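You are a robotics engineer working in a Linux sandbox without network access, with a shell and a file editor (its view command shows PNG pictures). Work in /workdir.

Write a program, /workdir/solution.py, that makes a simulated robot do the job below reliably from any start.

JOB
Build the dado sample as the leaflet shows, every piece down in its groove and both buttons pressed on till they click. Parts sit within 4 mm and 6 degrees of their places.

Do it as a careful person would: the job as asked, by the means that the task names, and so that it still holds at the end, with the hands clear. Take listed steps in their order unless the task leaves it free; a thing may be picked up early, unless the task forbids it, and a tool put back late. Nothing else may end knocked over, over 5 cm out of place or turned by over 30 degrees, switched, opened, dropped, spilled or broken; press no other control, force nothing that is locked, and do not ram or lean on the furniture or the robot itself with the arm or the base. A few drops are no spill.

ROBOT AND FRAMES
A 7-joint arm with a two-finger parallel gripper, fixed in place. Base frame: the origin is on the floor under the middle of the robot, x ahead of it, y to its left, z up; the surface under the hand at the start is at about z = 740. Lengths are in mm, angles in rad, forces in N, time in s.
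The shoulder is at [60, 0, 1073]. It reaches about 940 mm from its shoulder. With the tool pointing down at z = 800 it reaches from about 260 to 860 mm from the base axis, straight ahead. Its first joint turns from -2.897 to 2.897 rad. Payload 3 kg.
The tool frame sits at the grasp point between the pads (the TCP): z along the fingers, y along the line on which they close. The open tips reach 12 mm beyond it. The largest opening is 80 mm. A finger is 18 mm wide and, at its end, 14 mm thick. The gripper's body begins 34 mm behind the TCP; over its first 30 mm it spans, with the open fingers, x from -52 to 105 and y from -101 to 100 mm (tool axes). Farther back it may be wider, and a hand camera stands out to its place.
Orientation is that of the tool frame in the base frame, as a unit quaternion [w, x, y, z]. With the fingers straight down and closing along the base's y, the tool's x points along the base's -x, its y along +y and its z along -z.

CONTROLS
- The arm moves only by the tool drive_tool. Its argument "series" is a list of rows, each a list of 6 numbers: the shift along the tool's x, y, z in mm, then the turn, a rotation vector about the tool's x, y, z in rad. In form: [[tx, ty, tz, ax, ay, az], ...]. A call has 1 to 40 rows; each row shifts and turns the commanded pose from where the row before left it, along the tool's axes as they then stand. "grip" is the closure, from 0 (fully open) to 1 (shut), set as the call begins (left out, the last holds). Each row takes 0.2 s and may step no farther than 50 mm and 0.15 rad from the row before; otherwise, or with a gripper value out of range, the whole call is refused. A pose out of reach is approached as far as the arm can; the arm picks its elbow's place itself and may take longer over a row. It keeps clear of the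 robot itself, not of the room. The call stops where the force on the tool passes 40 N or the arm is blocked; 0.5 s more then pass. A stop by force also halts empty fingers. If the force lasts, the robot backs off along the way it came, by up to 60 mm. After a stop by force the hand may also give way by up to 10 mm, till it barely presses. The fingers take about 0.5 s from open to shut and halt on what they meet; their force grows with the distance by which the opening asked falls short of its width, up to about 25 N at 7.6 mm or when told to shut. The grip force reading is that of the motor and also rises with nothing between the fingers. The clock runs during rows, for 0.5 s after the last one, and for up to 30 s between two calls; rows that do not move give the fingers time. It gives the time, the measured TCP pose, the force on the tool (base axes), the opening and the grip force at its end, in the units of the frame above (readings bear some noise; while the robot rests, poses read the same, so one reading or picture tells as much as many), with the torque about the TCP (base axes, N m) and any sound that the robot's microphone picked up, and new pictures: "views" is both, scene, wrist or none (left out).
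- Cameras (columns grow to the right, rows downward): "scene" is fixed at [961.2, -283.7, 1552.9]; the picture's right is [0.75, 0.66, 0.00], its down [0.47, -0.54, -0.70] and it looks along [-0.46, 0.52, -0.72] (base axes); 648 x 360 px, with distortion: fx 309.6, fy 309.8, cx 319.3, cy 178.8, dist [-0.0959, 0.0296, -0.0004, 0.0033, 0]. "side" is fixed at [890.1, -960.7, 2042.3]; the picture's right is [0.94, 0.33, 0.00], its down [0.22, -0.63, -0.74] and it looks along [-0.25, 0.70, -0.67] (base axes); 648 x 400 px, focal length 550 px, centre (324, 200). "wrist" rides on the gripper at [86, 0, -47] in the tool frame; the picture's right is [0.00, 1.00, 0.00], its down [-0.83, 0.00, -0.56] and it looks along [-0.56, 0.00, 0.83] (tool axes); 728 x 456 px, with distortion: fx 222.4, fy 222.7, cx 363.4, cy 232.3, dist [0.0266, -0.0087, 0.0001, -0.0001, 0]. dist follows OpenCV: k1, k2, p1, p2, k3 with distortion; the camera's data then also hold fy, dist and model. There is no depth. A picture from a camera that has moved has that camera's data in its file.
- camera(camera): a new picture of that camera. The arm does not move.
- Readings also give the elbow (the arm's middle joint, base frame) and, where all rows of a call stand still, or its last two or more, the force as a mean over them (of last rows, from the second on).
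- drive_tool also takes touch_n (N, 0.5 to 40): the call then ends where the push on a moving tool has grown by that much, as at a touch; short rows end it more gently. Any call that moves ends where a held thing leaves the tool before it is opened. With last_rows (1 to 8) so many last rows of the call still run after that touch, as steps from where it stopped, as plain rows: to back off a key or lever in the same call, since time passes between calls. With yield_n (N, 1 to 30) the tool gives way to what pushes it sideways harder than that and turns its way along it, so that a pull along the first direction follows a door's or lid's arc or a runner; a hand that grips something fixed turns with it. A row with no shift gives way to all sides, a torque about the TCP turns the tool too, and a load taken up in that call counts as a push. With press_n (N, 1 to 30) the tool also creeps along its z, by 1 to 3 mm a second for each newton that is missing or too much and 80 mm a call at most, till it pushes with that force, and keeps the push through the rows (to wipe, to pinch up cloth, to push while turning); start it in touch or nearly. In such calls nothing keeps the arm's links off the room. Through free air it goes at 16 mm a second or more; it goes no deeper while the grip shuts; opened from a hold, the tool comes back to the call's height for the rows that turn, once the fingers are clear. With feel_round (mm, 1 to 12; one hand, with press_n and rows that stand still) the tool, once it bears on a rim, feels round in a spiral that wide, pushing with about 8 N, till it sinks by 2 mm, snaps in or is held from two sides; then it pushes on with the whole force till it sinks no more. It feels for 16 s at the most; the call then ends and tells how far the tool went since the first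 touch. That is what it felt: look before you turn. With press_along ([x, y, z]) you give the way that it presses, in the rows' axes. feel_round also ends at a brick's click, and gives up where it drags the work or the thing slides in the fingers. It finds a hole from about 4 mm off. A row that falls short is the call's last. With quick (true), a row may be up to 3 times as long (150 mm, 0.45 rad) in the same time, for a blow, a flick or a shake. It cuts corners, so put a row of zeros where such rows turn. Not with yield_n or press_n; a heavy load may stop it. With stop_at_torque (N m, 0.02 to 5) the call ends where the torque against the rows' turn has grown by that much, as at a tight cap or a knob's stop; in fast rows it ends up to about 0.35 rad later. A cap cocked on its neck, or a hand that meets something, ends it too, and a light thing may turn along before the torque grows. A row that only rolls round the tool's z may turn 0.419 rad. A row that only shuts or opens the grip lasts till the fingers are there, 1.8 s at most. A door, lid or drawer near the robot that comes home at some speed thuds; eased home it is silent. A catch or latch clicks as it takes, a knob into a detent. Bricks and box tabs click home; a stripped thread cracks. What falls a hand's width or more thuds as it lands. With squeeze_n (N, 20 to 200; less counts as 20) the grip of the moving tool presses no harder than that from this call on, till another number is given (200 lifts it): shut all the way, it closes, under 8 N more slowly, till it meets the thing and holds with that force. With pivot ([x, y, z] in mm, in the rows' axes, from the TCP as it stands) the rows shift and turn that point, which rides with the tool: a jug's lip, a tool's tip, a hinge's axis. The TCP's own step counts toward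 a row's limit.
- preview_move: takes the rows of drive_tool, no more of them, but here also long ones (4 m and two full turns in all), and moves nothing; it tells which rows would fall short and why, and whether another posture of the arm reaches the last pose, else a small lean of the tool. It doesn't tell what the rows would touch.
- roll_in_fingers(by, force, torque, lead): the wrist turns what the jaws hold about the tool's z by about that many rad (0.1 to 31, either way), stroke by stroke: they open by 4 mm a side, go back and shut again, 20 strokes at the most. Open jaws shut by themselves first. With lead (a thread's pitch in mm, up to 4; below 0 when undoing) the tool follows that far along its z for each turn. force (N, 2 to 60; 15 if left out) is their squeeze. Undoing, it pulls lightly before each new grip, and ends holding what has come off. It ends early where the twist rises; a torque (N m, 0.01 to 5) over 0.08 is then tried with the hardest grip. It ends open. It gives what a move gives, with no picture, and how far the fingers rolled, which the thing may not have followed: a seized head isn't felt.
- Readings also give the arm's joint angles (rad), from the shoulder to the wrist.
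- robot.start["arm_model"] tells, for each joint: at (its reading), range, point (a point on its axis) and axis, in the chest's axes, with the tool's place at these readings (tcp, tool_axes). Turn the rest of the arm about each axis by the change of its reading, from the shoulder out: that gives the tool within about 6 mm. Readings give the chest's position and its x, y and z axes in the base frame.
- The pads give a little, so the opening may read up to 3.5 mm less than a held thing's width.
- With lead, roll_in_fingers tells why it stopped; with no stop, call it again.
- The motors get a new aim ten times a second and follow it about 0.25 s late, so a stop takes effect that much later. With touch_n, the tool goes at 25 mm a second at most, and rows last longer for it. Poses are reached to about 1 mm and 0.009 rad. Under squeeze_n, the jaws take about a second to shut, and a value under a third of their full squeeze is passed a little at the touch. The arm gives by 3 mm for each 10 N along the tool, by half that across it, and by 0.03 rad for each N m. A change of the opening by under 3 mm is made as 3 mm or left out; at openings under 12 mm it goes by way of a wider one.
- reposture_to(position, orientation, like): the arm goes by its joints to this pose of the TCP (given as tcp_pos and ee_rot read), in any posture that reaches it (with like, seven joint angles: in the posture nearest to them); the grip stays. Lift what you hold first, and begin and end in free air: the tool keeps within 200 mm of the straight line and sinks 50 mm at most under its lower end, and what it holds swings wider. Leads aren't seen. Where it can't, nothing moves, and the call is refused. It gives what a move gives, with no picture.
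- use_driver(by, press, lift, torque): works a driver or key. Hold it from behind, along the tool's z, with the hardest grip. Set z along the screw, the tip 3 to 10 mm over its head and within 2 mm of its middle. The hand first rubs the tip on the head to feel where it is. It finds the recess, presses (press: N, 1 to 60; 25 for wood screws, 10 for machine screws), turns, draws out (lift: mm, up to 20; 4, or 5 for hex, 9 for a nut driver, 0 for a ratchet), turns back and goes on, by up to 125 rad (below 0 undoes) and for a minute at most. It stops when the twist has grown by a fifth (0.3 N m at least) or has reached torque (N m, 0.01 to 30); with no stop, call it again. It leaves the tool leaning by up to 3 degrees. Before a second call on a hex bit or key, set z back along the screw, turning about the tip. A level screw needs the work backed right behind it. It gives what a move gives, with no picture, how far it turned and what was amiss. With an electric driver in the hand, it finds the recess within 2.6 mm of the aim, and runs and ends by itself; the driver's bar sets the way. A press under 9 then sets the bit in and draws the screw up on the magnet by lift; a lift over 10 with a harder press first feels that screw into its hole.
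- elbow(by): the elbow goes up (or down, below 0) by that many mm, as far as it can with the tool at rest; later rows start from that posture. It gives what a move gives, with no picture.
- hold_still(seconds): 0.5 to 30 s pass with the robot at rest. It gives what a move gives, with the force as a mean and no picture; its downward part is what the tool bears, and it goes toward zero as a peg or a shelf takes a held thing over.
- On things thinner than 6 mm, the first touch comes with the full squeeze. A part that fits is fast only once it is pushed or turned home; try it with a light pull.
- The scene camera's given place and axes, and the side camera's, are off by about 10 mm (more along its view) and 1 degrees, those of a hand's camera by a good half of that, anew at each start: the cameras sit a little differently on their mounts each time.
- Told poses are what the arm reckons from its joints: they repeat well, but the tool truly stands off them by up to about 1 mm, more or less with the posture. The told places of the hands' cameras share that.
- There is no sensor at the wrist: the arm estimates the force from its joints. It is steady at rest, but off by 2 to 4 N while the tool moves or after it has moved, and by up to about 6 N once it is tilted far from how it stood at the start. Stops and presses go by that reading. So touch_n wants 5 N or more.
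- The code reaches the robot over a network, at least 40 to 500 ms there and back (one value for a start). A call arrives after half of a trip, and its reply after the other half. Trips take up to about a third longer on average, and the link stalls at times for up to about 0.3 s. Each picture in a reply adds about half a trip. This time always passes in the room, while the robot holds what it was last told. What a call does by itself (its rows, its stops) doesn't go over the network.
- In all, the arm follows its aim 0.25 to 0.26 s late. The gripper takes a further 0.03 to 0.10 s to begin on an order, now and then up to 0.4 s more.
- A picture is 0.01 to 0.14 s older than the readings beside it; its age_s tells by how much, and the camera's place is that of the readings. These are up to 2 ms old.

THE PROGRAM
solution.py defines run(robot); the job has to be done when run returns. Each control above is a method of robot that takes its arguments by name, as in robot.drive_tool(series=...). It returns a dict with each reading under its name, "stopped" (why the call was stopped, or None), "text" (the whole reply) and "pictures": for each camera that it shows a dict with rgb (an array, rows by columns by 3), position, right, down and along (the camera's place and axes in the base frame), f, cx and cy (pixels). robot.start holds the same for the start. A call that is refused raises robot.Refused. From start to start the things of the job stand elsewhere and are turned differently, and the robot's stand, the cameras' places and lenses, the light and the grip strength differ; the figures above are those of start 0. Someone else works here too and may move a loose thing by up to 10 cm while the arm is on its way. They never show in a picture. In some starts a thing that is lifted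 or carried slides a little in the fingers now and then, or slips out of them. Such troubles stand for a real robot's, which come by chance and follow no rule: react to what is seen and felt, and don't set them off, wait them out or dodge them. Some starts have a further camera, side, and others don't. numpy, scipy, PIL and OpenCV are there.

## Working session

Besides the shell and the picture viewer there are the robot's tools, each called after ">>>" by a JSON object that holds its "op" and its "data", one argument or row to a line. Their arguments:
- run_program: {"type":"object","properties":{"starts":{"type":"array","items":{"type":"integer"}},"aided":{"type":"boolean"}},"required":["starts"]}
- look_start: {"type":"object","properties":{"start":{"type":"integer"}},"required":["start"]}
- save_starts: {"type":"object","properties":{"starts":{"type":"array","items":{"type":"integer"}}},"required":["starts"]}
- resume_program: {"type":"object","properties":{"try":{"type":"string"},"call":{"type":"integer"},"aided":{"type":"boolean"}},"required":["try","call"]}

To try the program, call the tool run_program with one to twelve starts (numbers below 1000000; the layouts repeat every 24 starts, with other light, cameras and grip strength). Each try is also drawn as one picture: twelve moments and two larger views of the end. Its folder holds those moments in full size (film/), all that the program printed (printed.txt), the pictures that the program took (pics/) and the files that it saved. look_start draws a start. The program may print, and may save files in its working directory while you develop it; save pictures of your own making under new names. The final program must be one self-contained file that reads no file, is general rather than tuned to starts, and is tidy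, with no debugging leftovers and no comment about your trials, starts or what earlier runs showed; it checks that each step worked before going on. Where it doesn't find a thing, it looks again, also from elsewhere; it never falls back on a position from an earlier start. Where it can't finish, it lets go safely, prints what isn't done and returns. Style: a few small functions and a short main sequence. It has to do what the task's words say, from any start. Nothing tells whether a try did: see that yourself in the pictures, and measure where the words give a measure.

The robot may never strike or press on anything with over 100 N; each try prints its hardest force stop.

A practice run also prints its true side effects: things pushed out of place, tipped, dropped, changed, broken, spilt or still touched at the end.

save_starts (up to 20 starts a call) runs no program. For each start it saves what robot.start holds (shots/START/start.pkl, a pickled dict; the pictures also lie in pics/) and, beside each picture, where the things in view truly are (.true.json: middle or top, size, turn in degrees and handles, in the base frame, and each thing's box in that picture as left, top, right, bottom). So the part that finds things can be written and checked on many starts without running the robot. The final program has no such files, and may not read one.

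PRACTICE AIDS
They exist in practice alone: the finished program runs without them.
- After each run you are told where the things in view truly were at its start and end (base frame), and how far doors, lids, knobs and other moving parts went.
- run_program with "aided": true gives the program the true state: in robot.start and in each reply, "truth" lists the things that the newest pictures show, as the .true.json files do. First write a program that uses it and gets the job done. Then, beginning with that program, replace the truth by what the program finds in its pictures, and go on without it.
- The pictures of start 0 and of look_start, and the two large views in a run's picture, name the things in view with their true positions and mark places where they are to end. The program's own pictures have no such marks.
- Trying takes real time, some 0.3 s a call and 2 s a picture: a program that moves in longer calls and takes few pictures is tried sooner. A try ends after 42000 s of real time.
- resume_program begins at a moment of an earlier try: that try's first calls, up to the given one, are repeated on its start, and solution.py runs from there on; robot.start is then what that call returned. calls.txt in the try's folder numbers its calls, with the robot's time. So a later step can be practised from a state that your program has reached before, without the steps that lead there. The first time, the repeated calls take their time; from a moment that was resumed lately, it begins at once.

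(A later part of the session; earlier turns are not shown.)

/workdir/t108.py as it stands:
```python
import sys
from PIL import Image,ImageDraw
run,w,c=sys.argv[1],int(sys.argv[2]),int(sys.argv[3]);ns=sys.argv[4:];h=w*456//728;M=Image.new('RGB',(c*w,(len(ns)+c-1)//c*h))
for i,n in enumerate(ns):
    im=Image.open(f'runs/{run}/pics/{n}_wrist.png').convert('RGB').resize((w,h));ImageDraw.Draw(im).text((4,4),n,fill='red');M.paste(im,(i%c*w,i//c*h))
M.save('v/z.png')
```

```bash
cd /workdir; wc -l src/*.py final_v2.py
```

```text
   130 src/a_geom.py
    23 src/b2_kit.py
    90 src/b3_parts.py
    88 src/b_shapes.py
   102 src/c_arm.py
   179 src/e_vision.py
    29 src/f_find.py
   126 src/g_arm.py
   416 src/h_bench.py
   274 src/i_plan.py
   521 src/j_work.py
    18 src/k_main.py
  1969 final_v2.py
  3965 total
```

```bash
cd /workdir; cat src/j_work.py src/k_main.py
```

```text
# ---------------------------------------------------------------- looking round

SURVEY = [(0, -90, 6, 90), (-360, -80, 18, 90), (-340, -20, 7, 0), (-100, -80, 16, -90), (130, -20, 32, 90),
          (340, -20, 7, 180), (360, -80, 18, 90)]  # x and y of what is looked at, the camera's lean and its bearing
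OTHER_VIEWS = sorted(itertools.product((0, 15, -15, 30), (0, 30, -30, 60, -60, 100, -100, 140, -140, 180), (0, 50, 100, 180)),
                     key=lambda change: np.abs(change) @ (2, 1, 0.7))
STORE = {SKIRTING: -92, SHOE: -136, TOP_RAIL: -184, CHAIR_RAIL: -238.5}
UNSEEN = Boxes.of([(*TABLE_SPAN[:4], 0, 260)])


class Trouble(Exception):
    """Something didn't go as planned."""


def demand(condition, complaint):
    if not condition:
        raise Trouble(complaint)


def bearing_of(way):
    return np.degrees(np.arctan2(way[1], way[0]))


class Scout:
    """Takes the hand's camera round and keeps the bench's account of things true."""

    def __init__(self, robot):
        self.arm, self.held, self.grasp = Arm(robot), None, None
        pictures = [Picture(data, self.arm.pose, 80) for data in robot.start["pictures"].values()]
        self.bench = Bench(spot_board(pictures)[0], pictures)

    def hazards(self):
        """All that stands about, with much, little and no room round each loose part in case it has been moved."""
        loose = [apply(part.pose, part.kind.shape.corners) for part in self.bench.loose(self.held)]
        return [Boxes.join([self.bench.boxes(self.held),
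                            Boxes.of([np.c_[corners.min(0) - (room, room, 0), corners.max(0) + (room, room, 0)] for corners in loose if room])])
                for room in (90, 30, 0)]

    def spread(self):
        """Opens the hand wide, higher up if there is no room for that where it is."""
        while hand_boxes(80).at(self.arm.pose).gap(self.bench.boxes()) < 8 and self.arm.rise(25):
            pass
        self.arm.grip(80)

    def aim(self, target, lean, bearing, distance, hazards, hiders=NOTHING):
        """Points the camera at a target from about that side, or from as near to that as the arm can get."""
        arm = self.arm
        for boxes, (tip, turn, further) in itertools.product((hiders, NOTHING), OTHER_VIEWS):
            tool = arm.looking(target, lean + tip, bearing + turn, distance + further)
            hand = hand_boxes(80).at(tool)
            if min(hand.gap(hazards[0]), hand.gap(ROBOT_FOOT)) < 25 or boxes.hides(apply(tool, arm.camera[:3, 3]), target[None])[0]:
                continue
            if arm.joints.strain(arm.joints.posture(tool)) < 0.7 and arm.travel(tool, hazards):
                return True
        return False

    def survey(self, turn=0):
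        """Pictures of the whole table from well above it."""
        kit = self.bench.kit
        hazards = [UNSEEN.at(kit).grown(-less) for less in (0, 70)] + self.hazards() * bool(self.bench.parts)
        self.spread()
        pictures = [self.arm.picture() for x, y, lean, bearing in SURVEY
                    if self.aim(apply(kit, (x, y, 0)), lean, bearing + turn + bearing_of(kit[:3, 0]), 430, hazards)]
        demand(len(pictures) > 2, "the arm can't get round the table")
        return pictures

    def find_kit(self):
        """Finds the board, and from its edges how the camera really sits. Gives the pictures that this took."""
        for turn in (0, 25, -25):
            pictures = self.survey(turn)
            rough = spot_board(pictures)[0]
            mount, kit, merit = max((calibrate(pictures, rough @ frame(y * Y)) for y in (-15, 0, 15)), key=lambda fit: fit[2])
            self.bench = Bench(kit, pictures)
            LOG(self, 'kit', None, None, len(pictures), '%.2f' % merit, delta(np.eye(4), mount), delta(rough, kit))
            if merit > 0.2:
                self.arm.mount = mount
                for picture in pictures:
                    picture.pose = picture.pose @ mount
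                return pictures
        raise Trouble("the board isn't to be seen")

    def take_stock(self):
        """Finds the leaflet and the parts, long ones first, and has a closer look at those that don't show well."""
        pictures, doubtful = self.find_kit(), []
        bench = self.bench
        bench.parts = [Part(BEADBOARD, bench.kit @ frame((x, y, 0))) for x in (-RACK_X, RACK_X) for y in RACK_YS]
        for kind in (LEAFLET, CHAIR_RAIL, SKIRTING, TOP_RAIL, SHOE, POST, POST, PLINTH, PLINTH, BUTTON, BUTTON):
            part = Part(kind, bench.kit @ frame(STORE[kind] * Y) if kind in STORE else None)
            (sure, part.pose), part.pictures = search(bench, part, pictures, bench.spots(kind), 4), pictures
            bench.parts.append(part)
            if sure < LIKELY + 0.3 and kind is not LEAFLET:
                doubtful.append(part)
            LOG(self, 'stock', None, part, '%.1f' % sure, where(self, kind, part.pose))
        LOG(self, 'survey', pictures, None)
        self.locate_all(doubtful)

    def locate_all(self, parts):
        """Parts that aren't found now are looked for again when they are needed."""
        for part in parts:
            try:
                self.locate(part)
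            except Trouble as trouble:
                print("Going on:", trouble)

    def check(self, parts, pictures):
        """Locates those of the parts that these pictures don't show where they are thought to be."""
        self.locate_all([part for part in parts if part.pose is None
                         or judged(self.bench, part, part.pose, Clues(self.bench, part, pictures))[0] < LIKELY])

    def look(self, near_base=False):
        """A picture whose place has been set right by the kit's edges in it, and the tool's place with it."""
        picture, bench = self.arm.picture(), self.bench
        if self.held:
            self.held.pose = picture.tool @ self.grasp
        self.arm.drift = bench.register(picture, near_base, self.held)
        picture.move(self.arm.drift)
        if self.held:
            self.held.pose = picture.tool @ self.grasp
        return picture

    def locate(self, part):
        """Finds the part from close by and from three sides, looking further afield if it has gone."""
        bench, distance = self.bench, 150 + 0.35 * part.kind.shape.size.max()
        self.spread()
        for turn in (0, 25, -25, 40):
            if part.pose is None:
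                seek(bench, part, self.survey(turn))
                LOG(self, 'sought', None, part, '%.1f' % bench.sure, where(self, part.kind, part.pose))
            thought, was, spots = part.pose, part.middle, bench.spots(part.kind)
            part.pictures = [self.look() for side in (-70, 0, 70)
                             if self.aim(was, 25, bearing_of(was) + side + turn, distance, self.hazards(), bench.boxes(part))]
            near = spots[np.linalg.norm((spots - was)[:, :2], axis=1) < 170]
            sure, part.pose = search(bench, part, part.pictures, near, 3) if part.pictures else (0, part.pose)
            LOG(self, 'locate', part.pictures, part, '%.1f' % sure, where(self, part.kind, part.pose), 'moved %.1f' % np.linalg.norm(part.middle - was))
            unmoved = turn == 0 and part.kind.same(part.pose, thought, 6, 30)
            if sure < LIKELY - 0.3 * unmoved:
                part.pose = None
            elif np.linalg.norm(part.middle - was) < 40:
                part.pose, part.checked = part.kind.unrolled(part.pose), part.checked + 1
                return
        raise Trouble(f"a {part.kind.name} isn't to be found")

    def make_sure(self, part):
        """Locates a part that is lost, or that looks much the same either way up and hasn't been seen from close by."""
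        if part.pose is None or part.kind in (PLINTH, CHAIR_RAIL, BUTTON) and not part.checked:
            self.locate(part)

    def look_at_held(self, near_base, slack=0.35):
        """Finds how the part sits between the pads. False if it doesn't show."""
        picture, part = self.look(near_base), self.held
        merit, pose = in_hand(self.bench, part, picture, slack)
        change = delta(np.eye(4), inv(picture.tool) @ pose @ inv(self.grasp))  # DEV
        if merit > 0.22:
            part.pose, self.grasp = pose, inv(picture.tool) @ pose
        LOG(self, 'held', picture, part, '%.2f' % merit, change, self.bench.note, 'base %.2f' % self.bench.merit, delta(np.eye(4), self.bench.own), delta(picture.tool, self.arm.told))
        return merit > 0.22

    def find_base(self):
        """Looks whether the base is still where it was."""
        bench = self.bench
        for distance in (420, 260):
            if self.aim(apply(bench.base, 30 * Z), 25, bearing_of(bench.base[:3, 1]), distance, self.hazards()):
                self.look(True)
                LOG(self, 'base', None, None, '%.2f' % bench.merit, delta(bench.kit, bench.base))


# ---------------------------------------------------------------- the work

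PECKS = [(0.5 * k ** 0.5 * np.sin(2.4 * k), 0.5 * k ** 0.5 * np.cos(2.4 * k), 0) for k in (0, *range(2, 18))]  # a sunflower
SEATINGS = {None: [(0, 0, 0, 0), (0, 4, 1, 0), (0, 4, -1, 0), (0, 8, 0, 0)],  # how a part may sit: slid along, raised, tipped, rolled
            SHOE: [(0, 2.5, 0, 0.37), (0, 2.5, 0, -0.37)], BEADBOARD: [(-2.2, 0, 0, 0), (-2.2, 8, 0, 0)]}


def squared(grasp, planned):
    """The part's pose in the hand once the pads have centred it and laid it flat."""
    off = grasp @ inv(planned)
    return frame(off[:3, 3] * (1, 0, 1), rotvec(off) * Y) @ planned


class Builder(Scout):
    """Moves the parts."""

    def go(self, tool):
        load = self.held.kind.shape.bulk.at(self.grasp) if self.held else NOTHING
        hazards = self.hazards() + [self.bench.boxes(self.held).grown(-10)]
        demand(self.arm.travel(tool, hazards, load), self.arm.reply["stopped"] or "there is no way for the arm")

    def lower(self, by, force=6):
        """Goes straight down, till something is touched at the latest."""
        steps = between(self.arm.pose, shifted(self.arm.pose, -by * Z), 1.5)
        self.arm.drive(steps[:4] + steps[4:-7:3] + steps[4:][-7:], touch_n=force)
        self.check_hold()

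    def check_hold(self):
        demand(not self.held or self.arm.opening > self.held.kind.shape.size.min() - 4, "a part has left the fingers")

    def clearance(self, part, tool):
        """How far the tool has to be raised for the fingers to be well above the part."""
        return max(45, part.boxes.corners()[:, 2].max() + 20 - finger_boxes(40).at(tool).corners()[:, 2].min())

    def hover(self, part, move):
        """Goes over the part and looks again. False if it isn't as the move takes it to be."""
        planned, tool, others = part.pose, part.pose @ move.like @ move.hold.tool, self.bench.boxes(part)
        over = shifted(tool, self.clearance(part, tool) * Z)
        if hand_boxes(self.arm.opening).at(over).gap(others) < 8:
            self.arm.grip(room_for(tool, move.hold.width, others)[0])
        part.misses.append(tool)
        self.go(over)
        part.misses.pop()
        picture = self.look()
        _, pose = fitted(self.bench, part, planned, [*part.pictures, picture], (6, 4, 3, 2, 1.5))
        near, along = shown(part.kind.shape, pose, [picture], others), (inv(planned) @ pose)[0, 3]
        if part.kind is BEADBOARD and abs(along) < 7:  # seen edge on, it hardly shows how far off it is
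            pose = pose @ frame((np.clip(along, -0.6, 0.6) - along) * X)
        LOG(self, 'hover', picture, part, '%.2f %.2f' % (_, near), delta(planned, pose))
        if near < 0.25 / 3 ** part.checked - 0.01:
            self.locate(part)
            return False
        part.pose, part.pictures = pose, [*part.pictures, picture]
        return part.kind.same(pose, planned, 5)

    def pick(self, part, move):
        arm, hold = self.arm, move.hold
        part.pose = part.pose @ move.like
        tool = part.pose @ hold.tool
        part.misses.append(tool)
        arm.grip(room_for(tool, hold.width, self.bench.boxes(part))[0])
        along_pads = unit(Z - tool[2, 1] * tool[:3, 1])
        arm.settle(shifted(tool, (self.clearance(part, tool) - 12) * along_pads), within=0.6)
        arm.drive([*between(arm.pose, tool), tool], touch_n=6)
        LOG(self, 'down', None, part, delta(tool, arm.pose), arm.reply['stopped'], '%.1f' % arm.opening)
        demand(apart(arm.pose, tool)[0] < 2.5, f"the fingers don't get round the {part.kind.name}")
        arm.grip(0)
        LOG(self, 'grip', None, part, delta(tool, arm.pose), '%.1f' % arm.opening, arm.reply['gripper_force'])
        thickness = part.kind.shape.size[np.abs(hold.tool[:3, 1]).argmax()]
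        demand(thickness - 4.5 < arm.opening < hold.width + 2.5, f"the fingers have missed the {part.kind.name}")
        part.pictures, part.misses = [], []
        self.held, self.grasp = part, squared(inv(arm.pose) @ part.pose, inv(hold.tool))
        demand(arm.rise(30), f"the {part.kind.name} doesn't come up")

    def underside(self, place):
        """The corners, in the tool's frame, that the held part stands on at that place."""
        corners = self.held.kind.shape.corners
        heights = apply(place, corners)[:, 2]
        return apply(self.grasp, corners[heights < heights.min() + 1])

    def heights(self, place):
        """How far these corners are above that place."""
        corners = self.underside(place)
        return (apply(self.arm.pose, corners) - apply(place @ inv(self.grasp), corners))[:, 2]

    def come_over(self, place, height, within):
        self.arm.settle(shifted(place, height * Z) @ inv(self.grasp), self.underside(place), within)

    def carry(self, place, height, near_base):
        self.go(shifted(place, height * Z) @ inv(self.grasp))
        self.check_hold()
        shows = self.look_at_held(near_base, 0.8)
        hand = hand_boxes(self.arm.opening).at(place @ inv(self.grasp))
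        demand((shows or self.held.kind is BUTTON or not near_base) and hand.gap(self.bench.boxes(self.held)) > -2.5,
               f"the {self.held.kind.name} has slid too far in the fingers")

    def put_down(self, place):
        """Puts the held part on a rest, feeling for the slot with a rail on end. A rest where that fails stays among the snags."""
        kind = self.held.kind
        pecks, slack = (PECKS, 4) if kind.long and abs(place[2, 0]) > 0.9 else (PECKS[:1], 9)
        self.bench.snags.append(kind.shape.bulk.at(place).grown(15))
        self.carry(place, 25, False)
        for peck in pecks:
            self.come_over(shifted(place, 1.6 * np.array(peck)), 12, 0.6)
            self.lower(self.heights(place).min() + 6)
            if not self.arm.reply["stopped"]:
                self.lower(18)
            LOG(self, 'floor', None, self.held, delta(place, self.arm.pose @ self.grasp), bool(self.arm.reply['stopped']))
            if self.heights(place).min() < slack:
                self.bench.snags.pop()
                return self.let_go()
        raise Trouble(f"the {kind.name} doesn't get down to its rest")

    def enter(self, seat, mouth, stop, pecks):
        """Takes the held part through a mouth down to a stop (heights above its seat) by small tries. Gives the one that went."""
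        arm, part, base = self.arm, self.held, self.bench
        for peck in pecks:
            height = self.heights(base.base @ seat).min()
            if height < mouth + 6:
                arm.drive([shifted(arm.pose, (mouth + 9 - height) * Z)])
                self.look_at_held(True)
            place = base.base @ seat
            self.lower(self.heights(place).min() - mouth - 4)
            self.come_over(place @ frame(peck), mouth + 2.5, 0.25)
            before = delta(place, arm.pose @ self.grasp)  # DEV
            self.lower(mouth + 2.5 - (stop or -4))
            touched = arm.reply['stopped']  # DEV
            if part.kind.long:
                self.look_at_held(True)
            LOG(self, 'peck', None, part, mouth, np.round(peck[:2], 1), before, '->', delta(place, arm.pose @ self.grasp), '%.1f' % self.heights(place).max(), bool(touched))
            if self.heights(place).max() < min(stop + 6 if stop else 10, mouth - 2.5):
                return peck
        raise Trouble(f"the {part.kind.name} doesn't go in")

    def insert(self, place, mouths):
        """Carries the held part over its place on the base, takes it down through the mouths above that, and lets go."""
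        seat, pecks = inv(self.bench.base) @ place, PECKS
        self.carry(place, mouths[0] + 22, True)
        for mouth, stop in zip(mouths, [mouth + 5 for mouth in mouths[1:]] + [0]):
            went = self.enter(seat, mouth, stop, pecks)
            pecks = sorted(PECKS, key=lambda peck: peck != went)
        lever = (self.arm.pose[:3, 3] - place[:3, 3]) @ place[:3, 0]
        if abs(lever) > 30:  # draws a rail's far end off the groove's rim, should it ride there
            self.arm.drive([shifted(self.arm.pose, np.sign(lever) * by * place[:3, 0] + 0.5 * Z) for by in (1, 2, 2, 0.8, 0.8)])
        self.let_go()

    def let_go(self):
        arm, part = self.arm, self.held
        part.pose, part.checked, self.held = arm.pose @ self.grasp, 0, None
        arm.grip(room_for(arm.pose, arm.opening + 0.5, self.bench.boxes(part))[0])
        arm.rise(self.clearance(part, arm.pose))

    def shove(self, shove):
        """Slides a part that the fingers can't get round, by pushing it or with the fingertips pressed on it."""
        arm = self.arm
        arm.grip(shove.opening)
        self.go(shifted(shove.tool, 45 * Z))
        self.look()
        arm.settle(shifted(shove.tool, 12 * Z), within=0.6)
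        arm.drive(between(arm.pose, shifted(shove.tool, -shove.press * Z), 1), touch_n=6)
        force = dict(press_n=shove.press, press_along=(-arm.pose[2, :3]).tolist()) if shove.press else dict(touch_n=12)
        arm.drive(between(arm.pose, shifted(arm.pose, shove.shift), 2), **force)
        LOG(self, 'shove', None, None, shove.press, shove.shift, delta(shove.tool, arm.pose), arm.reply['stopped'])
        arm.drive([shifted(arm.pose, 4 * (Z if shove.press else -unit(shove.shift)))])
        arm.rise(50)

    def rake(self, stroke):
        """Slides a part that is beyond the hand's reach with the far end of the held rail, and puts the rail down."""
        arm = self.arm
        self.carry(stroke.place, 25, False)
        self.come_over(stroke.place, 0, 1)
        LOG(self, 'set', self.look(), self.held, delta(stroke.place, arm.pose @ self.grasp), arm.reply['stopped'])
        arm.drive(between(arm.pose, shifted(arm.pose, stroke.shift), 4), touch_n=12)
        LOG(self, 'rake', self.look(), self.held, stroke.shift, delta(stroke.place, arm.pose @ self.grasp), arm.reply['stopped'])
        arm.drive([shifted(arm.pose, -8 * unit(stroke.shift))])
        self.check_hold()
        self.set_down()

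    def dislodge(self, part, planner, goals, rests):
        """Shifts a part that can't be taken where it lies: with a shove, in an askew hold, or with the top rail as a rake."""
        shove, askew = planner.first_shove(goals, rests), planner.askew_holds()
        if shove:
            self.shove(shove)
            part.pose = shifted(part.pose, 0.8 * shove.shift)
        elif not (askew and self.park(part, pinned=(part,), holds=askew)):
            stroke = next((stroke for stroke in planner.strokes(goals, rests)
                           if self.take(stroke.rake, [(stroke.place, 0)], pinned=(part,), holds=[stroke.hold])), None)
            demand(stroke, f"there is no way to take the {part.kind.name}")
            self.rake(stroke)
            part.pose = shifted(part.pose, 0.8 * stroke.shift)
        self.locate(part)

    def park(self, part, keep_clear=NOTHING, pinned=(), holds=()):
        """Puts a part aside, the same way up, and outside the room before the base if it can. False if there is no way."""
        self.make_sure(part)
        rests = [(rest, cost + extra) for room, extra in ((WORK_ROOM.at(self.bench.kit), 0), (NOTHING, 0 if holds else 8))
                 for rest, cost in rests_for(self.bench, part, Boxes.join([keep_clear, room])) if rest[2, :3] @ part.pose[2, :3] > 0.7]
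        move = self.take(part, rests, 0, keep_clear, pinned, holds)
        if move:
            self.put_down(move.place)
        return bool(move)

    def take(self, part, goals, mouth=0, keep_clear=NOTHING, pinned=(), holds=()):
        """Picks a part up so that it can go to one of the goals, and gives that move.

        It goes by way of rests if need be, and moves aside what is in the way, but for the pinned.
        """
        bench, stuck = self.bench, []
        for _ in range(14):
            self.make_sure(part)
            planner = Planner(self.arm.joints, bench, part, bench.loose(part, *pinned, *stuck), mouth, holds)
            rests = rests_for(bench, part, keep_clear)
            move = planner.first_move(part.pose, goals, rests)
            LOG(self, 'plan', None, part, move and plan_words(self, part, move))
            if not move and pinned:
                return None
            if not move and not part.checked:
                self.locate(part)
            elif not move:
                self.dislodge(part, planner, goals, rests)
            elif move.blockers:
                if not self.park(move.blockers[0], Boxes.join([keep_clear, move.room.grown(15)]), (*pinned, part)):
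                    stuck.append(move.blockers[0])
            elif self.hover(part, move):
                self.pick(part, move)
                if move.last:
                    return move
                self.put_down(move.place)
        raise Trouble(f"the {part.kind.name} doesn't get to its place")

    def remote(self, part):
        """Whether a small part lies where the work will bar the way to it, or a button at arm's length."""
        return part.pose is not None and (part.kind in (PLINTH, BUTTON) and BEHIND.at(self.bench.kit).hides(TABLE_Z * Z, part.middle[None])[0]
                                          or part.kind is BUTTON and np.linalg.norm(part.middle[:2]) > 820)

    def fetch(self, part):
        """Brings such a part to the front before the work begins."""
        for _ in range(3):
            if self.remote(part):
                try:
                    self.park(part)
                except Trouble as trouble:
                    print("Trying again:", trouble)
                    self.recover()

    def set_down(self):
        """Puts the held part on a rest, or else on whatever is under it."""
        arm, part = self.arm, self.held
        for _ in range(3):
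            if self.held and arm.opening > 5:
                arm.rise(30)
                planner = Planner(arm.joints, self.bench, part, holds=[Hold(inv(self.grasp), arm.opening, 0)])
                rest = planner.best_rest(rests_for(self.bench, part))
                with contextlib.suppress(Trouble):
                    demand(rest is not None, "there is no rest")
                    self.put_down(rest)
        if self.held and arm.opening > 5:
            arm.drive(between(arm.pose, shifted(arm.pose, -400 * Z)), touch_n=6)
            self.let_go()

    def recover(self):
        """Gets the hand free after some trouble, and finds what it has lost."""
        self.set_down()
        lost, self.held = self.held, None
        self.arm.grip(max(self.arm.opening, 20))
        self.arm.rise(60)
        if lost:
            self.seek_dropped(lost)

    def seek_dropped(self, part):
        """Finds where a part has landed, looking first under the hand, and whatever it has knocked away."""
        bench, part.pose, part.checked = self.bench, self.arm.pose @ self.grasp, 0
        floor = ground(bench.boxes(part), part.middle[None])[0]
        part.pose = shifted(part.pose, (floor - part.boxes.corners()[:, 2].min()) * Z)
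        near = [other for other in bench.loose(part) if other.boxes.gap(part.boxes, 130) < 130]
        self.locate_all([part])
        self.check(near, part.pictures)

    def stand_up(self, button):
        """Turns a button that lies on its head or its side onto its foot."""
        for _ in range(5):
            if not button.checked:
                self.locate(button)
            if button.pose[2, 2] > 0.8:
                return
            self.put_down(self.take(button, next_faces(self.bench, button)).place)
        raise Trouble("a button won't stand up")

    def press(self, home, clicks):
        """Presses a button on with the shut fingers, harder each time, till there has been one more click."""
        arm, top = self.arm, apply(home, BUTTON.shape.size[2] * Z)
        tools = [tips_at(top, turned(Z, bearing_of(home[:3, 0]) + yaw) @ turned(Y, 180 + lean), 0)
                 for yaw in range(0, 360, 90) for lean in (0, 12, -12, 24, -24)]
        tool = min(tools, key=lambda T: arm.joints.strain(arm.joints.posture(shifted(T, 45 * Z))) + 40 * T[2, 2] + apart(T, arm.pose)[1] / 200)
        arm.grip(0)
        self.go(shifted(tool, 25 * Z))
        for force in (15, 26, 40):
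            if arm.clicks == clicks:
                arm.settle(shifted(tool, 10 * Z), within=0.6)
                arm.drive(between(arm.pose, shifted(tool, -29 * Z), 1.1), touch_n=force)
                LOG(self, 'press', None, None, force, delta(tool, arm.pose), arm.reply['ft_force'], arm.reply.get('heard'))
                arm.rise(12)
        arm.rise(45)
        demand(arm.clicks > clicks, "a button doesn't click")

    def sits(self, part, home):
        """Whether the part is seen to be down in its place, rather than riding on a rim with one end or both."""
        bench, shape, evidence = self.bench, part.kind.shape, 0
        for side in (None, 0, 35, -35)[int(part.kind.long):]:
            if side is not None:
                self.aim(part.middle, 50, bearing_of(bench.base[:3, 1]) + side, 150 + shape.size[0] / 5, self.hazards())
            picture, hiders, fits = self.look(True), bench.boxes(part), []
            for along, up, tip, roll in SEATINGS[None] + SEATINGS.get(part.kind, []):
                pose = home @ frame((along, 0, up), (roll, tip * 8 / max(shape.size[0], 200), 0))
                pose = align([(shape, pose)], [picture], hiders, frame(part.middle), [0.7] * 3 + [0.01] * 3, (5, 4, 3, 2, 1.5)) @ pose
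                fits.append((shown(shape, pose, [picture], hiders) - 0.004 * up, pose))
            merit, pose = max(fits, key=lambda fit: fit[0])
            LOG(self, 'after', picture, part, side, '%.2f' % merit, delta(home, pose), *('%.2f' % fit[0] for fit in fits), 'base %.2f' % bench.merit, delta(bench.kit, bench.base))
            down = part.kind.down_in(pose, home)
            evidence += merit if down else -merit
            if down and (merit > 0.3 or evidence > 0.8):
                return True
        return False

    def fit(self, kind, foot, mouths):
        """One step of the leaflet."""
        bench, clicks = self.bench, self.arm.clicks

        def home():
            return bench.base @ frame(foot)
        part = min((p for p in bench.parts if p.kind is kind and not p.seated),
                   key=lambda p: 1e4 if p.pose is None else np.linalg.norm(p.middle - home()[:3, 3]))
        for attempt in range(9):
            try:
                if attempt in (3, 6):
                    self.check([p for p in bench.parts if p.kind is not LEAFLET and not p.seated], self.survey())
                if attempt:
                    self.find_base()
                    self.locate(part)
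                if not attempt or not kind.down_in(part.pose, home() @ frame(2.5 * (kind is BUTTON) * Z)):
                    if kind is BUTTON:
                        self.stand_up(part)
                    self.insert(self.take(part, [(home() @ like, 0) for like in kind.alike], mouths[0]).place, mouths)
                    demand(kind is BUTTON or self.sits(part, min((home() @ like for like in kind.alike), key=lambda T: apart(T, part.pose)[1])),
                           f"the {kind.name} doesn't sit in its place")
                if kind is BUTTON:
                    self.press(home(), clicks)
                part.pose, part.seated = home(), True
                return
            except Trouble as trouble:
                print("Trying again:", trouble)
                self.recover()
        raise Trouble(f"the {kind.name} can't be fitted")


def run(robot):
    builder, to_do = Builder(robot), list(STEPS)
    try:
        builder.take_stock()
        for part in builder.bench.parts:
            builder.fetch(part)
        while to_do:
            builder.fit(*to_do[0])
            to_do.pop(0)
        print("The sample is built and both buttons have clicked.")
    except Exception as trouble:
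        print(f"Giving up, as {trouble}. Not fitted:", ", ".join(kind.name for kind, _, _ in to_do))
        __import__('traceback').print_exc(limit=-4, file=__import__('sys').stdout)  # DEV
        builder.set_down()
    builder.arm.rise(80)
    builder.arm.grip(80)
```

```bash
cd /workdir; cat runs/050_start114/printed.txt; ls runs/050_start114; ls runs/050_start114/film; ls runs/050_start114/pics | grep png | tr '\n' ' '
```

```text
Trying again: the skirting board doesn't come up
Trying again: the held thing left the tool; the commanded pose is now the measured one
Trying again: the beadboard doesn't come up
Trying again: the beadboard doesn't come up
The sample is built and both buttons have clicked.
calls.txt
film
film.png
pics
printed.txt
solution.py
00_0s.png
01_44s.png
02_123s.png
03_199s.png
04_304s.png
05_480s.png
06_657s.png
07_853s.png
08_1051s.png
09_1294s.png
10_1594s.png
11_1894s.png
000_scene.png 000_side.png 000_wrist.png 008_wrist.png 013_wrist.png 019_wrist.png 030_wrist.png 039_wrist.png 046_wrist.png 052_wrist.png 061_wrist.png 075_wrist.png 084_wrist.png 094_wrist.png 1004_wrist.png 1016_wrist.png 101_wrist.png 1029_wrist.png 1035_wrist.png 1039_wrist.png 1050_wrist.png 1064_wrist.png 1081_wrist.png 1086_wrist.png 1098_wrist.png 1106_wrist.png 1116_wrist.png 1123_wrist.png 1128_wrist.png 1133_wrist.png 1144_wrist.png 1154_wrist.png 1156_wrist.png 1171_wrist.png 1179_wrist.png 1185_wrist.png 118_wrist.png 1191_wrist.png 1196_wrist.png 1203_wrist.png 1213_wrist.png 1224_wrist.png 1232_wrist.png 1238_wrist.png 1243_wrist.png 1248_wrist.png 124_wrist.png 1252_wrist.png 1263_wrist.png 1293_wrist.png 1298_wrist.png 129_wrist.png 1303_wrist.png 1310_wrist.png 1322_wrist.png 138_wrist.png 144_wrist.png 150_wrist.png 158_wrist.png 163_wrist.png 169_wrist.png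 175_wrist.png 179_wrist.png 185_wrist.png 191_wrist.png 196_wrist.png 202_wrist.png 214_wrist.png 222_wrist.png 230_wrist.png 238_wrist.png 259_wrist.png 264_wrist.png 269_wrist.png 276_wrist.png 281_wrist.png 286_wrist.png 292_wrist.png 296_wrist.png 302_wrist.png 307_wrist.png 313_wrist.png 319_wrist.png 334_wrist.png 348_wrist.png 362_wrist.png 373_wrist.png 384_wrist.png 389_wrist.png 397_wrist.png 401_wrist.png 414_wrist.png 421_wrist.png 427_wrist.png 438_wrist.png 443_wrist.png 448_wrist.png 453_wrist.png 466_wrist.png 475_wrist.png 480_wrist.png 486_wrist.png 492_wrist.png 507_wrist.png 512_wrist.png 527_wrist.png 534_wrist.png 540_wrist.png 545_wrist.png 549_wrist.png 564_wrist.png 569_wrist.png 574_wrist.png 579_wrist.png 584_wrist.png 591_wrist.png 597_wrist.png 602_wrist.png 606_wrist.png 618_wrist.png 628_wrist.png 648_wrist.png 660_wrist.png 674_wrist.png 683_wrist.png 688_wrist.png 693_wrist.png 699_wrist.png 712_wrist.png 718_wrist.png 730_wrist.png 737_wrist.png 748_wrist.png 764_wrist.png 771_wrist.png 777_wrist.png 782_wrist.png 791_wrist.png 807_wrist.png 813_wrist.png 818_wrist.png 827_wrist.png 840_wrist.png 850_wrist.png 854_wrist.png 870_wrist.png 875_wrist.png 880_wrist.png 885_wrist.png 889_wrist.png 895_wrist.png 900_wrist.png 905_wrist.png 910_wrist.png 921_wrist.png 927_wrist.png 944_wrist.png 951_wrist.png 961_wrist.png 977_wrist.png 983_wrist.png 989_wrist.png 993_wrist.png 
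```

View /workdir/runs/050_start114/film.png

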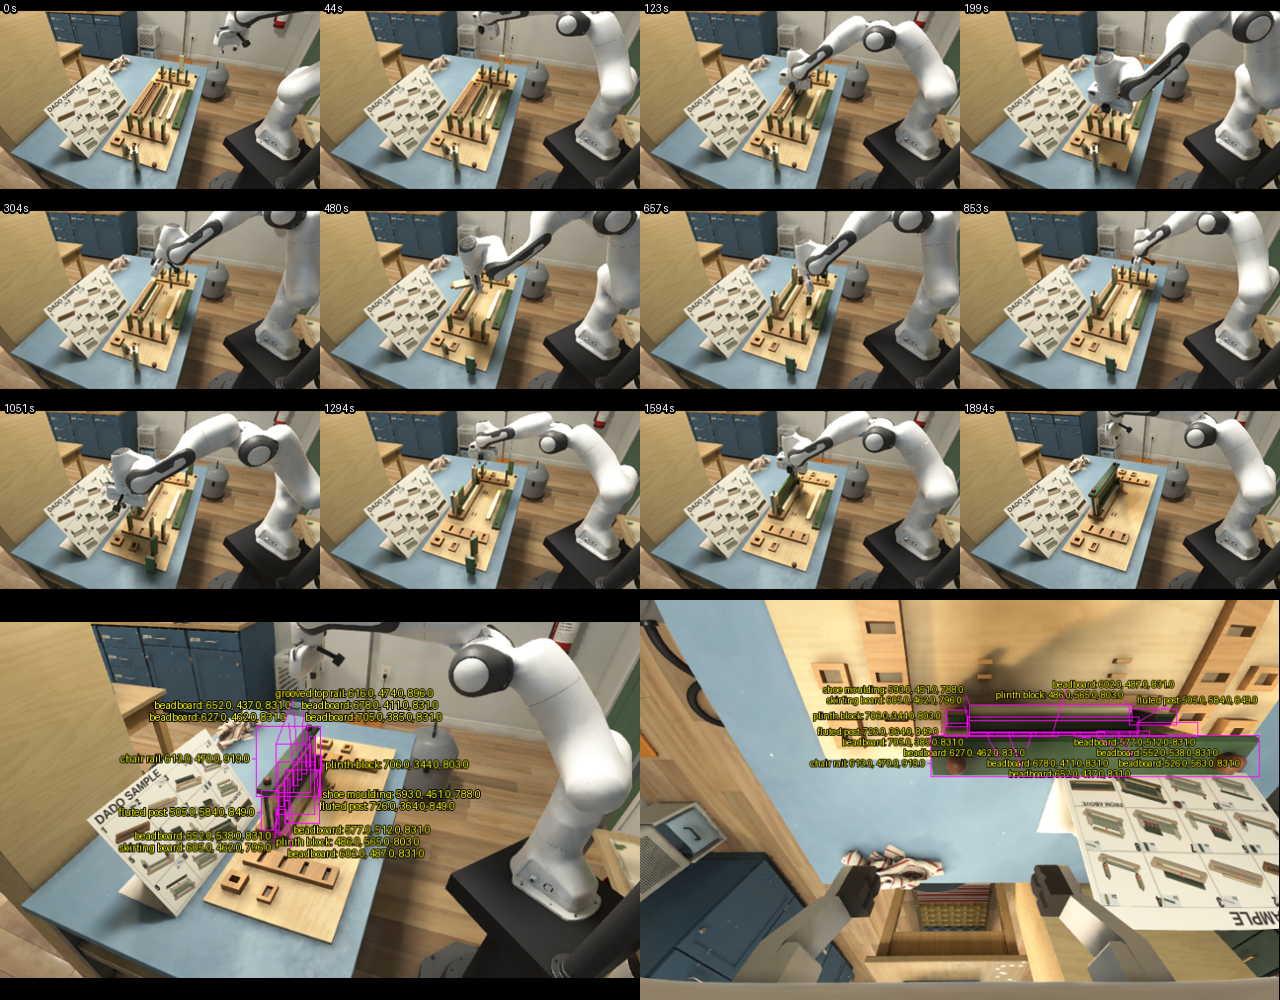

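```bash
cd /workdir; cat src/b2_kit.py src/b3_parts.py; python t108.py 050_start114 728 2 061 075 084 094
```

```text
# ---------------------------------------------------------------- the kit (mm; x along the base, y to its back, z up from the board)

def both_ends(span):
    return [span, (-span[1], -span[0], *span[2:])]


TABLE_Z, BOARD_THICK = 740.0, 12.0
RACK_X, RACK_YS = 265.0, (-200, -140, -80, -20)
BOARD_SPAN = (-430, 430, -265, 65, -BOARD_THICK, 0)
TABLE_SPAN = (-610, 610, -322, 505, -BOARD_THICK - 40, -BOARD_THICK)
BOARD = Shape([BOARD_SPAN])
FITTINGS = Shape(
    [BOARD_SPAN, *both_ends((235, 295, -225, 25, 0, 18)), *both_ends((334.5, 386.5, -98, -62, 0, 14)),
     *both_ends((334.5, 386.5, -16, 36, 0, 22))],
    [*[s for y in RACK_YS for s in both_ends((244, 286, y - 6.6, y + 6.6, 0, 18))],
     *both_ends((344.2, 376.6, -88.6, -71.4, 0, 14)), *both_ends((351, 370, -2.6, 22.6, 0, 22))], pitch=4,
    bulk=both_ends((98, 122, -85.4, -79, 0, 13)) + both_ends((98, 122, -105, -98.6, 0, 13)))
BASE = Shape(
    [(-185, 185, -55, 40, 0, 30)],
    [(-146.5, 146.5, -6.6, 6.6, 18, 30), (-136.8, 136.8, -23, -9.8, 20, 30), (-133.8, 133.8, -41, -25.8, 25, 30),
     *both_ends((146.5, 165.5, -12.5, 12.5, 8, 30)), *both_ends((139.9, 172.1, -35.6, -18.4, 20, 30))], pitch=3)


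class Kind:
    """A sort of part. Its origin is the middle of its foot, z is up and its front looks to -y.

    spots: x, y and z values of where the pads may sit. alike: turns that leave it as it was.
    flips: turns after which it fills about the same room. faces: the ways in which it comes to rest.
    ends: the ways in which it only just stands.
    """

    def __init__(self, name, colour, shape, spots=(), alike=(), lean=None):
        self.name, self.colour, self.shape, self.spots, self.round = name, colour, shape, spots, len(alike) > 1
        self.long = shape.size[0] > 100
        self.alike, self.flips = [np.eye(4)] + [self.about_middle(turn) for turn in alike], [np.eye(4)]
        for R in () if lean else Rotation.create_group("O").as_matrix():
            flip = self.about_middle(frame(rot=R))
            if np.abs(np.abs(R) @ shape.size - shape.size).max() < 6.5 and not any(self.same(flip, f) for f in self.flips):
                self.flips.append(flip)
        ups = [turned(X, lean)] if lean else [turned(X, a) for a in (0, 90, 180, 270)] + [turned(Y, 90), turned(Y, 270)]
        self.faces = [up[:3, :3] for up in ups if lean or self.round or self.footing(up) > 1 / 12]
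        self.ends = [up[:3, :3] for up in ups if self.long and 1 / 25 < self.footing(up) <= 1 / 12]

    def footing(self, turn):
        """The angle by which the part, put down turned like this, may be tipped before it falls over."""
        corners = apply(turn, self.shape.corners - self.shape.middle)
        foot = corners[corners[:, 2] < corners[:, 2].min() + 0.1, :2]
        margin = min(*foot.max(0), *-foot.min(0))
        return (margin > 3.5) * margin / corners[:, 2].max()

    def same(self, A, B, mm=3.0, degrees=10.0):
        """Whether two poses of such a part are as good as one."""
        A, B = (T @ frame(self.shape.middle) for T in (A, B))
        if self.round:
            return apart(A, B)[0] < mm and A[:3, 2] @ B[:3, 2] > np.cos(np.radians(degrees))
        return any(np.less(apart(A @ frame(rot=like[:3, :3]), B), (mm, degrees)).all() for like in self.alike)

    def down_in(self, pose, home):
        """Whether a part in this pose is at home with all of its foot."""
        rise = (apply(pose, self.shape.corners) - home[:3, 3]) @ home[:3, 2]
        return self.same(pose, home, 4, 6) and rise.max() < self.shape.size[2] + 3

    def unrolled(self, pose):
        """The same pose, with a round part that lies on its side turned so that its x axis is level."""
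        on_side = self.round and abs(pose[2, 2]) < 0.8
        return pose @ turned(Z, on_side * np.degrees(np.arctan2(-pose[2, 0], pose[2, 1])))

    def about_middle(self, turn):
        return frame(self.shape.middle) @ turn @ frame(-self.shape.middle)


SHOE = Kind("shoe moulding", "cream",
            Shape(hulls=[prism([(7, 0), (-7, 0), (-7, 9), (-4.4, 14.4), (1.6, 18.3), (7, 19)], 133)], pitch=1.5),
            ((52, -52, 80, -80), (-3.5,), (15.5, 11)))
SKIRTING = Kind("skirting board", "green",
                Shape(hulls=[prism([(6, 0), (-6, 0), (-6, 38.3), (2, 48), (6, 48)], 136)], pitch=1.5,
                      bulk=[(-136, 136, -6, 6, 0, 41), (-136, 136, -3.8, 6, 41, 44.5), (-136, 136, -1, 6, 44.5, 48)]),
                ((55, -55, 85, -85), (-4.5, 4.5), (35, 24)))
POST = Kind("post", "cream",
            Shape([(-18, 18, -15, 15, 22, 150), (-9, 9, -12, 12, 0, 22)], both_ends((9, 18, -6.5, 6.5, 22, 150)),
                  [lathe([(5, 150), (5, 175.5), (3, 178)])], pitch=2),
            ((0, -10, 10, -17, 17), (0, -7, 7, -14, 14), (144, 120, 95, 65, 40, 26)), [turned(Z, 180)])
PLINTH = Kind("plinth block", "green",
              Shape(hulls=[prism([(6, 0), (-6, 0)], 13.5) + prism([(8, 2), (-8, 2), (-8, 59), (8, 59)], 15.5)
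                           + prism([(5, 62), (-5, 62)], 12.3)], pitch=2),
              ((0, -7, 7, -15, 15), (0, -4, 4, -7.5, 7.5), (52, 56, 44, 31, 18, 7)), [turned(Z, 180)])
BEADBOARD = Kind("beadboard", "green",
                 Shape([(-20.2, 6, -6, 6, 0, 122), (6, 15.2, -4.3, 4.3, 0, 122), (15.2, 20.2, -1.9, 1.9, 0, 122)],
                       [(-20.2, -14.7, -2.6, 2.6, 0, 122)],
                       [[(x, side * y, z) for x, y in ((7.6, 6), (12, 6), (15.1, 4.2)) for side in (-1, 1) for z in (0, 122)]], pitch=2),
                 ((-2, -7, 4, -16, 11), (0, -4, 4, -7.5, 7.5), (108, 115, 96, 80, 61, 119)), [turned(X, 180)])
TOP_RAIL = Kind("top rail", "cream",
                Shape([(-136.5, 136.5, -12, 12, 0, 28), (-145, 145, -5.5, 5.5, 14, 28)], [(-136.5, 136.5, -6.6, 6.6, 0, 10)],
                      pitch=2),
                ((55, -55, 85, -85), (-4, 4), (17, 21, 9)), [turned(Z, 180)])
CHAIR_RAIL = Kind("chair rail", "green",
                  Shape(hulls=[prism([(18, 0), (-17, 0), (-28, 9.3), (-28, 14.3), (-23.7, 18), (18, 18)], 185)],
                        holes=[(x, 0, z, 5.8, up) for x in (-156, 156) for z, up in ((18, 1), (0, -1))]),
                  ((0,), (-5,), (12, 15, 18, 20, 6, 3.5)))
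BUTTON = Kind("button", "red",
              Shape(hulls=[lathe([(11, 0), (11, 12.6), (10.6, 13.6), (7.4, 16.9), (6.5, 17.3)])], holes=[(0, 0, 0, 5, -1)]),
              ((0,), (0, -3, 3, -6, 6), (11.5, 14, 6.5, 3, 16.5, 0, -3)), [turned(Z, angle) for angle in range(30, 360, 30)])
LEAFLET = Kind("leaflet", "paper", Shape([(-210, 210, 0, 297, -2, 0), (-2, 2, -6, 0, -2, 0)], pitch=10), lean=60)


# The leaflet's steps: what, where its foot belongs, and the heights above that at which it enters something.
STEPS = [(SHOE, (0, -33.4, 25), (5,)), (SKIRTING, (0, -16.4, 20), (10,)),
         *[(POST, (x, 0, 8), (38, 22)) for x in (-156, 156)], *[(PLINTH, (x, -27, 20), (138, 10)) for x in (-156, 156)],
         (BEADBOARD, (-126, 0, 18), (140, 12)), *[(BEADBOARD, (x, 0, 18), (122, 12)) for x in range(-90, 91, 36)],
         (BEADBOARD, (126, 0, 18), (140, 122, 12)), (TOP_RAIL, (0, 0, 130), (28, 14)), (CHAIR_RAIL, (0, 0, 158), (28,)),
         *[(BUTTON, (x, 0, 176), (10,)) for x in (-156, 156)]]
```

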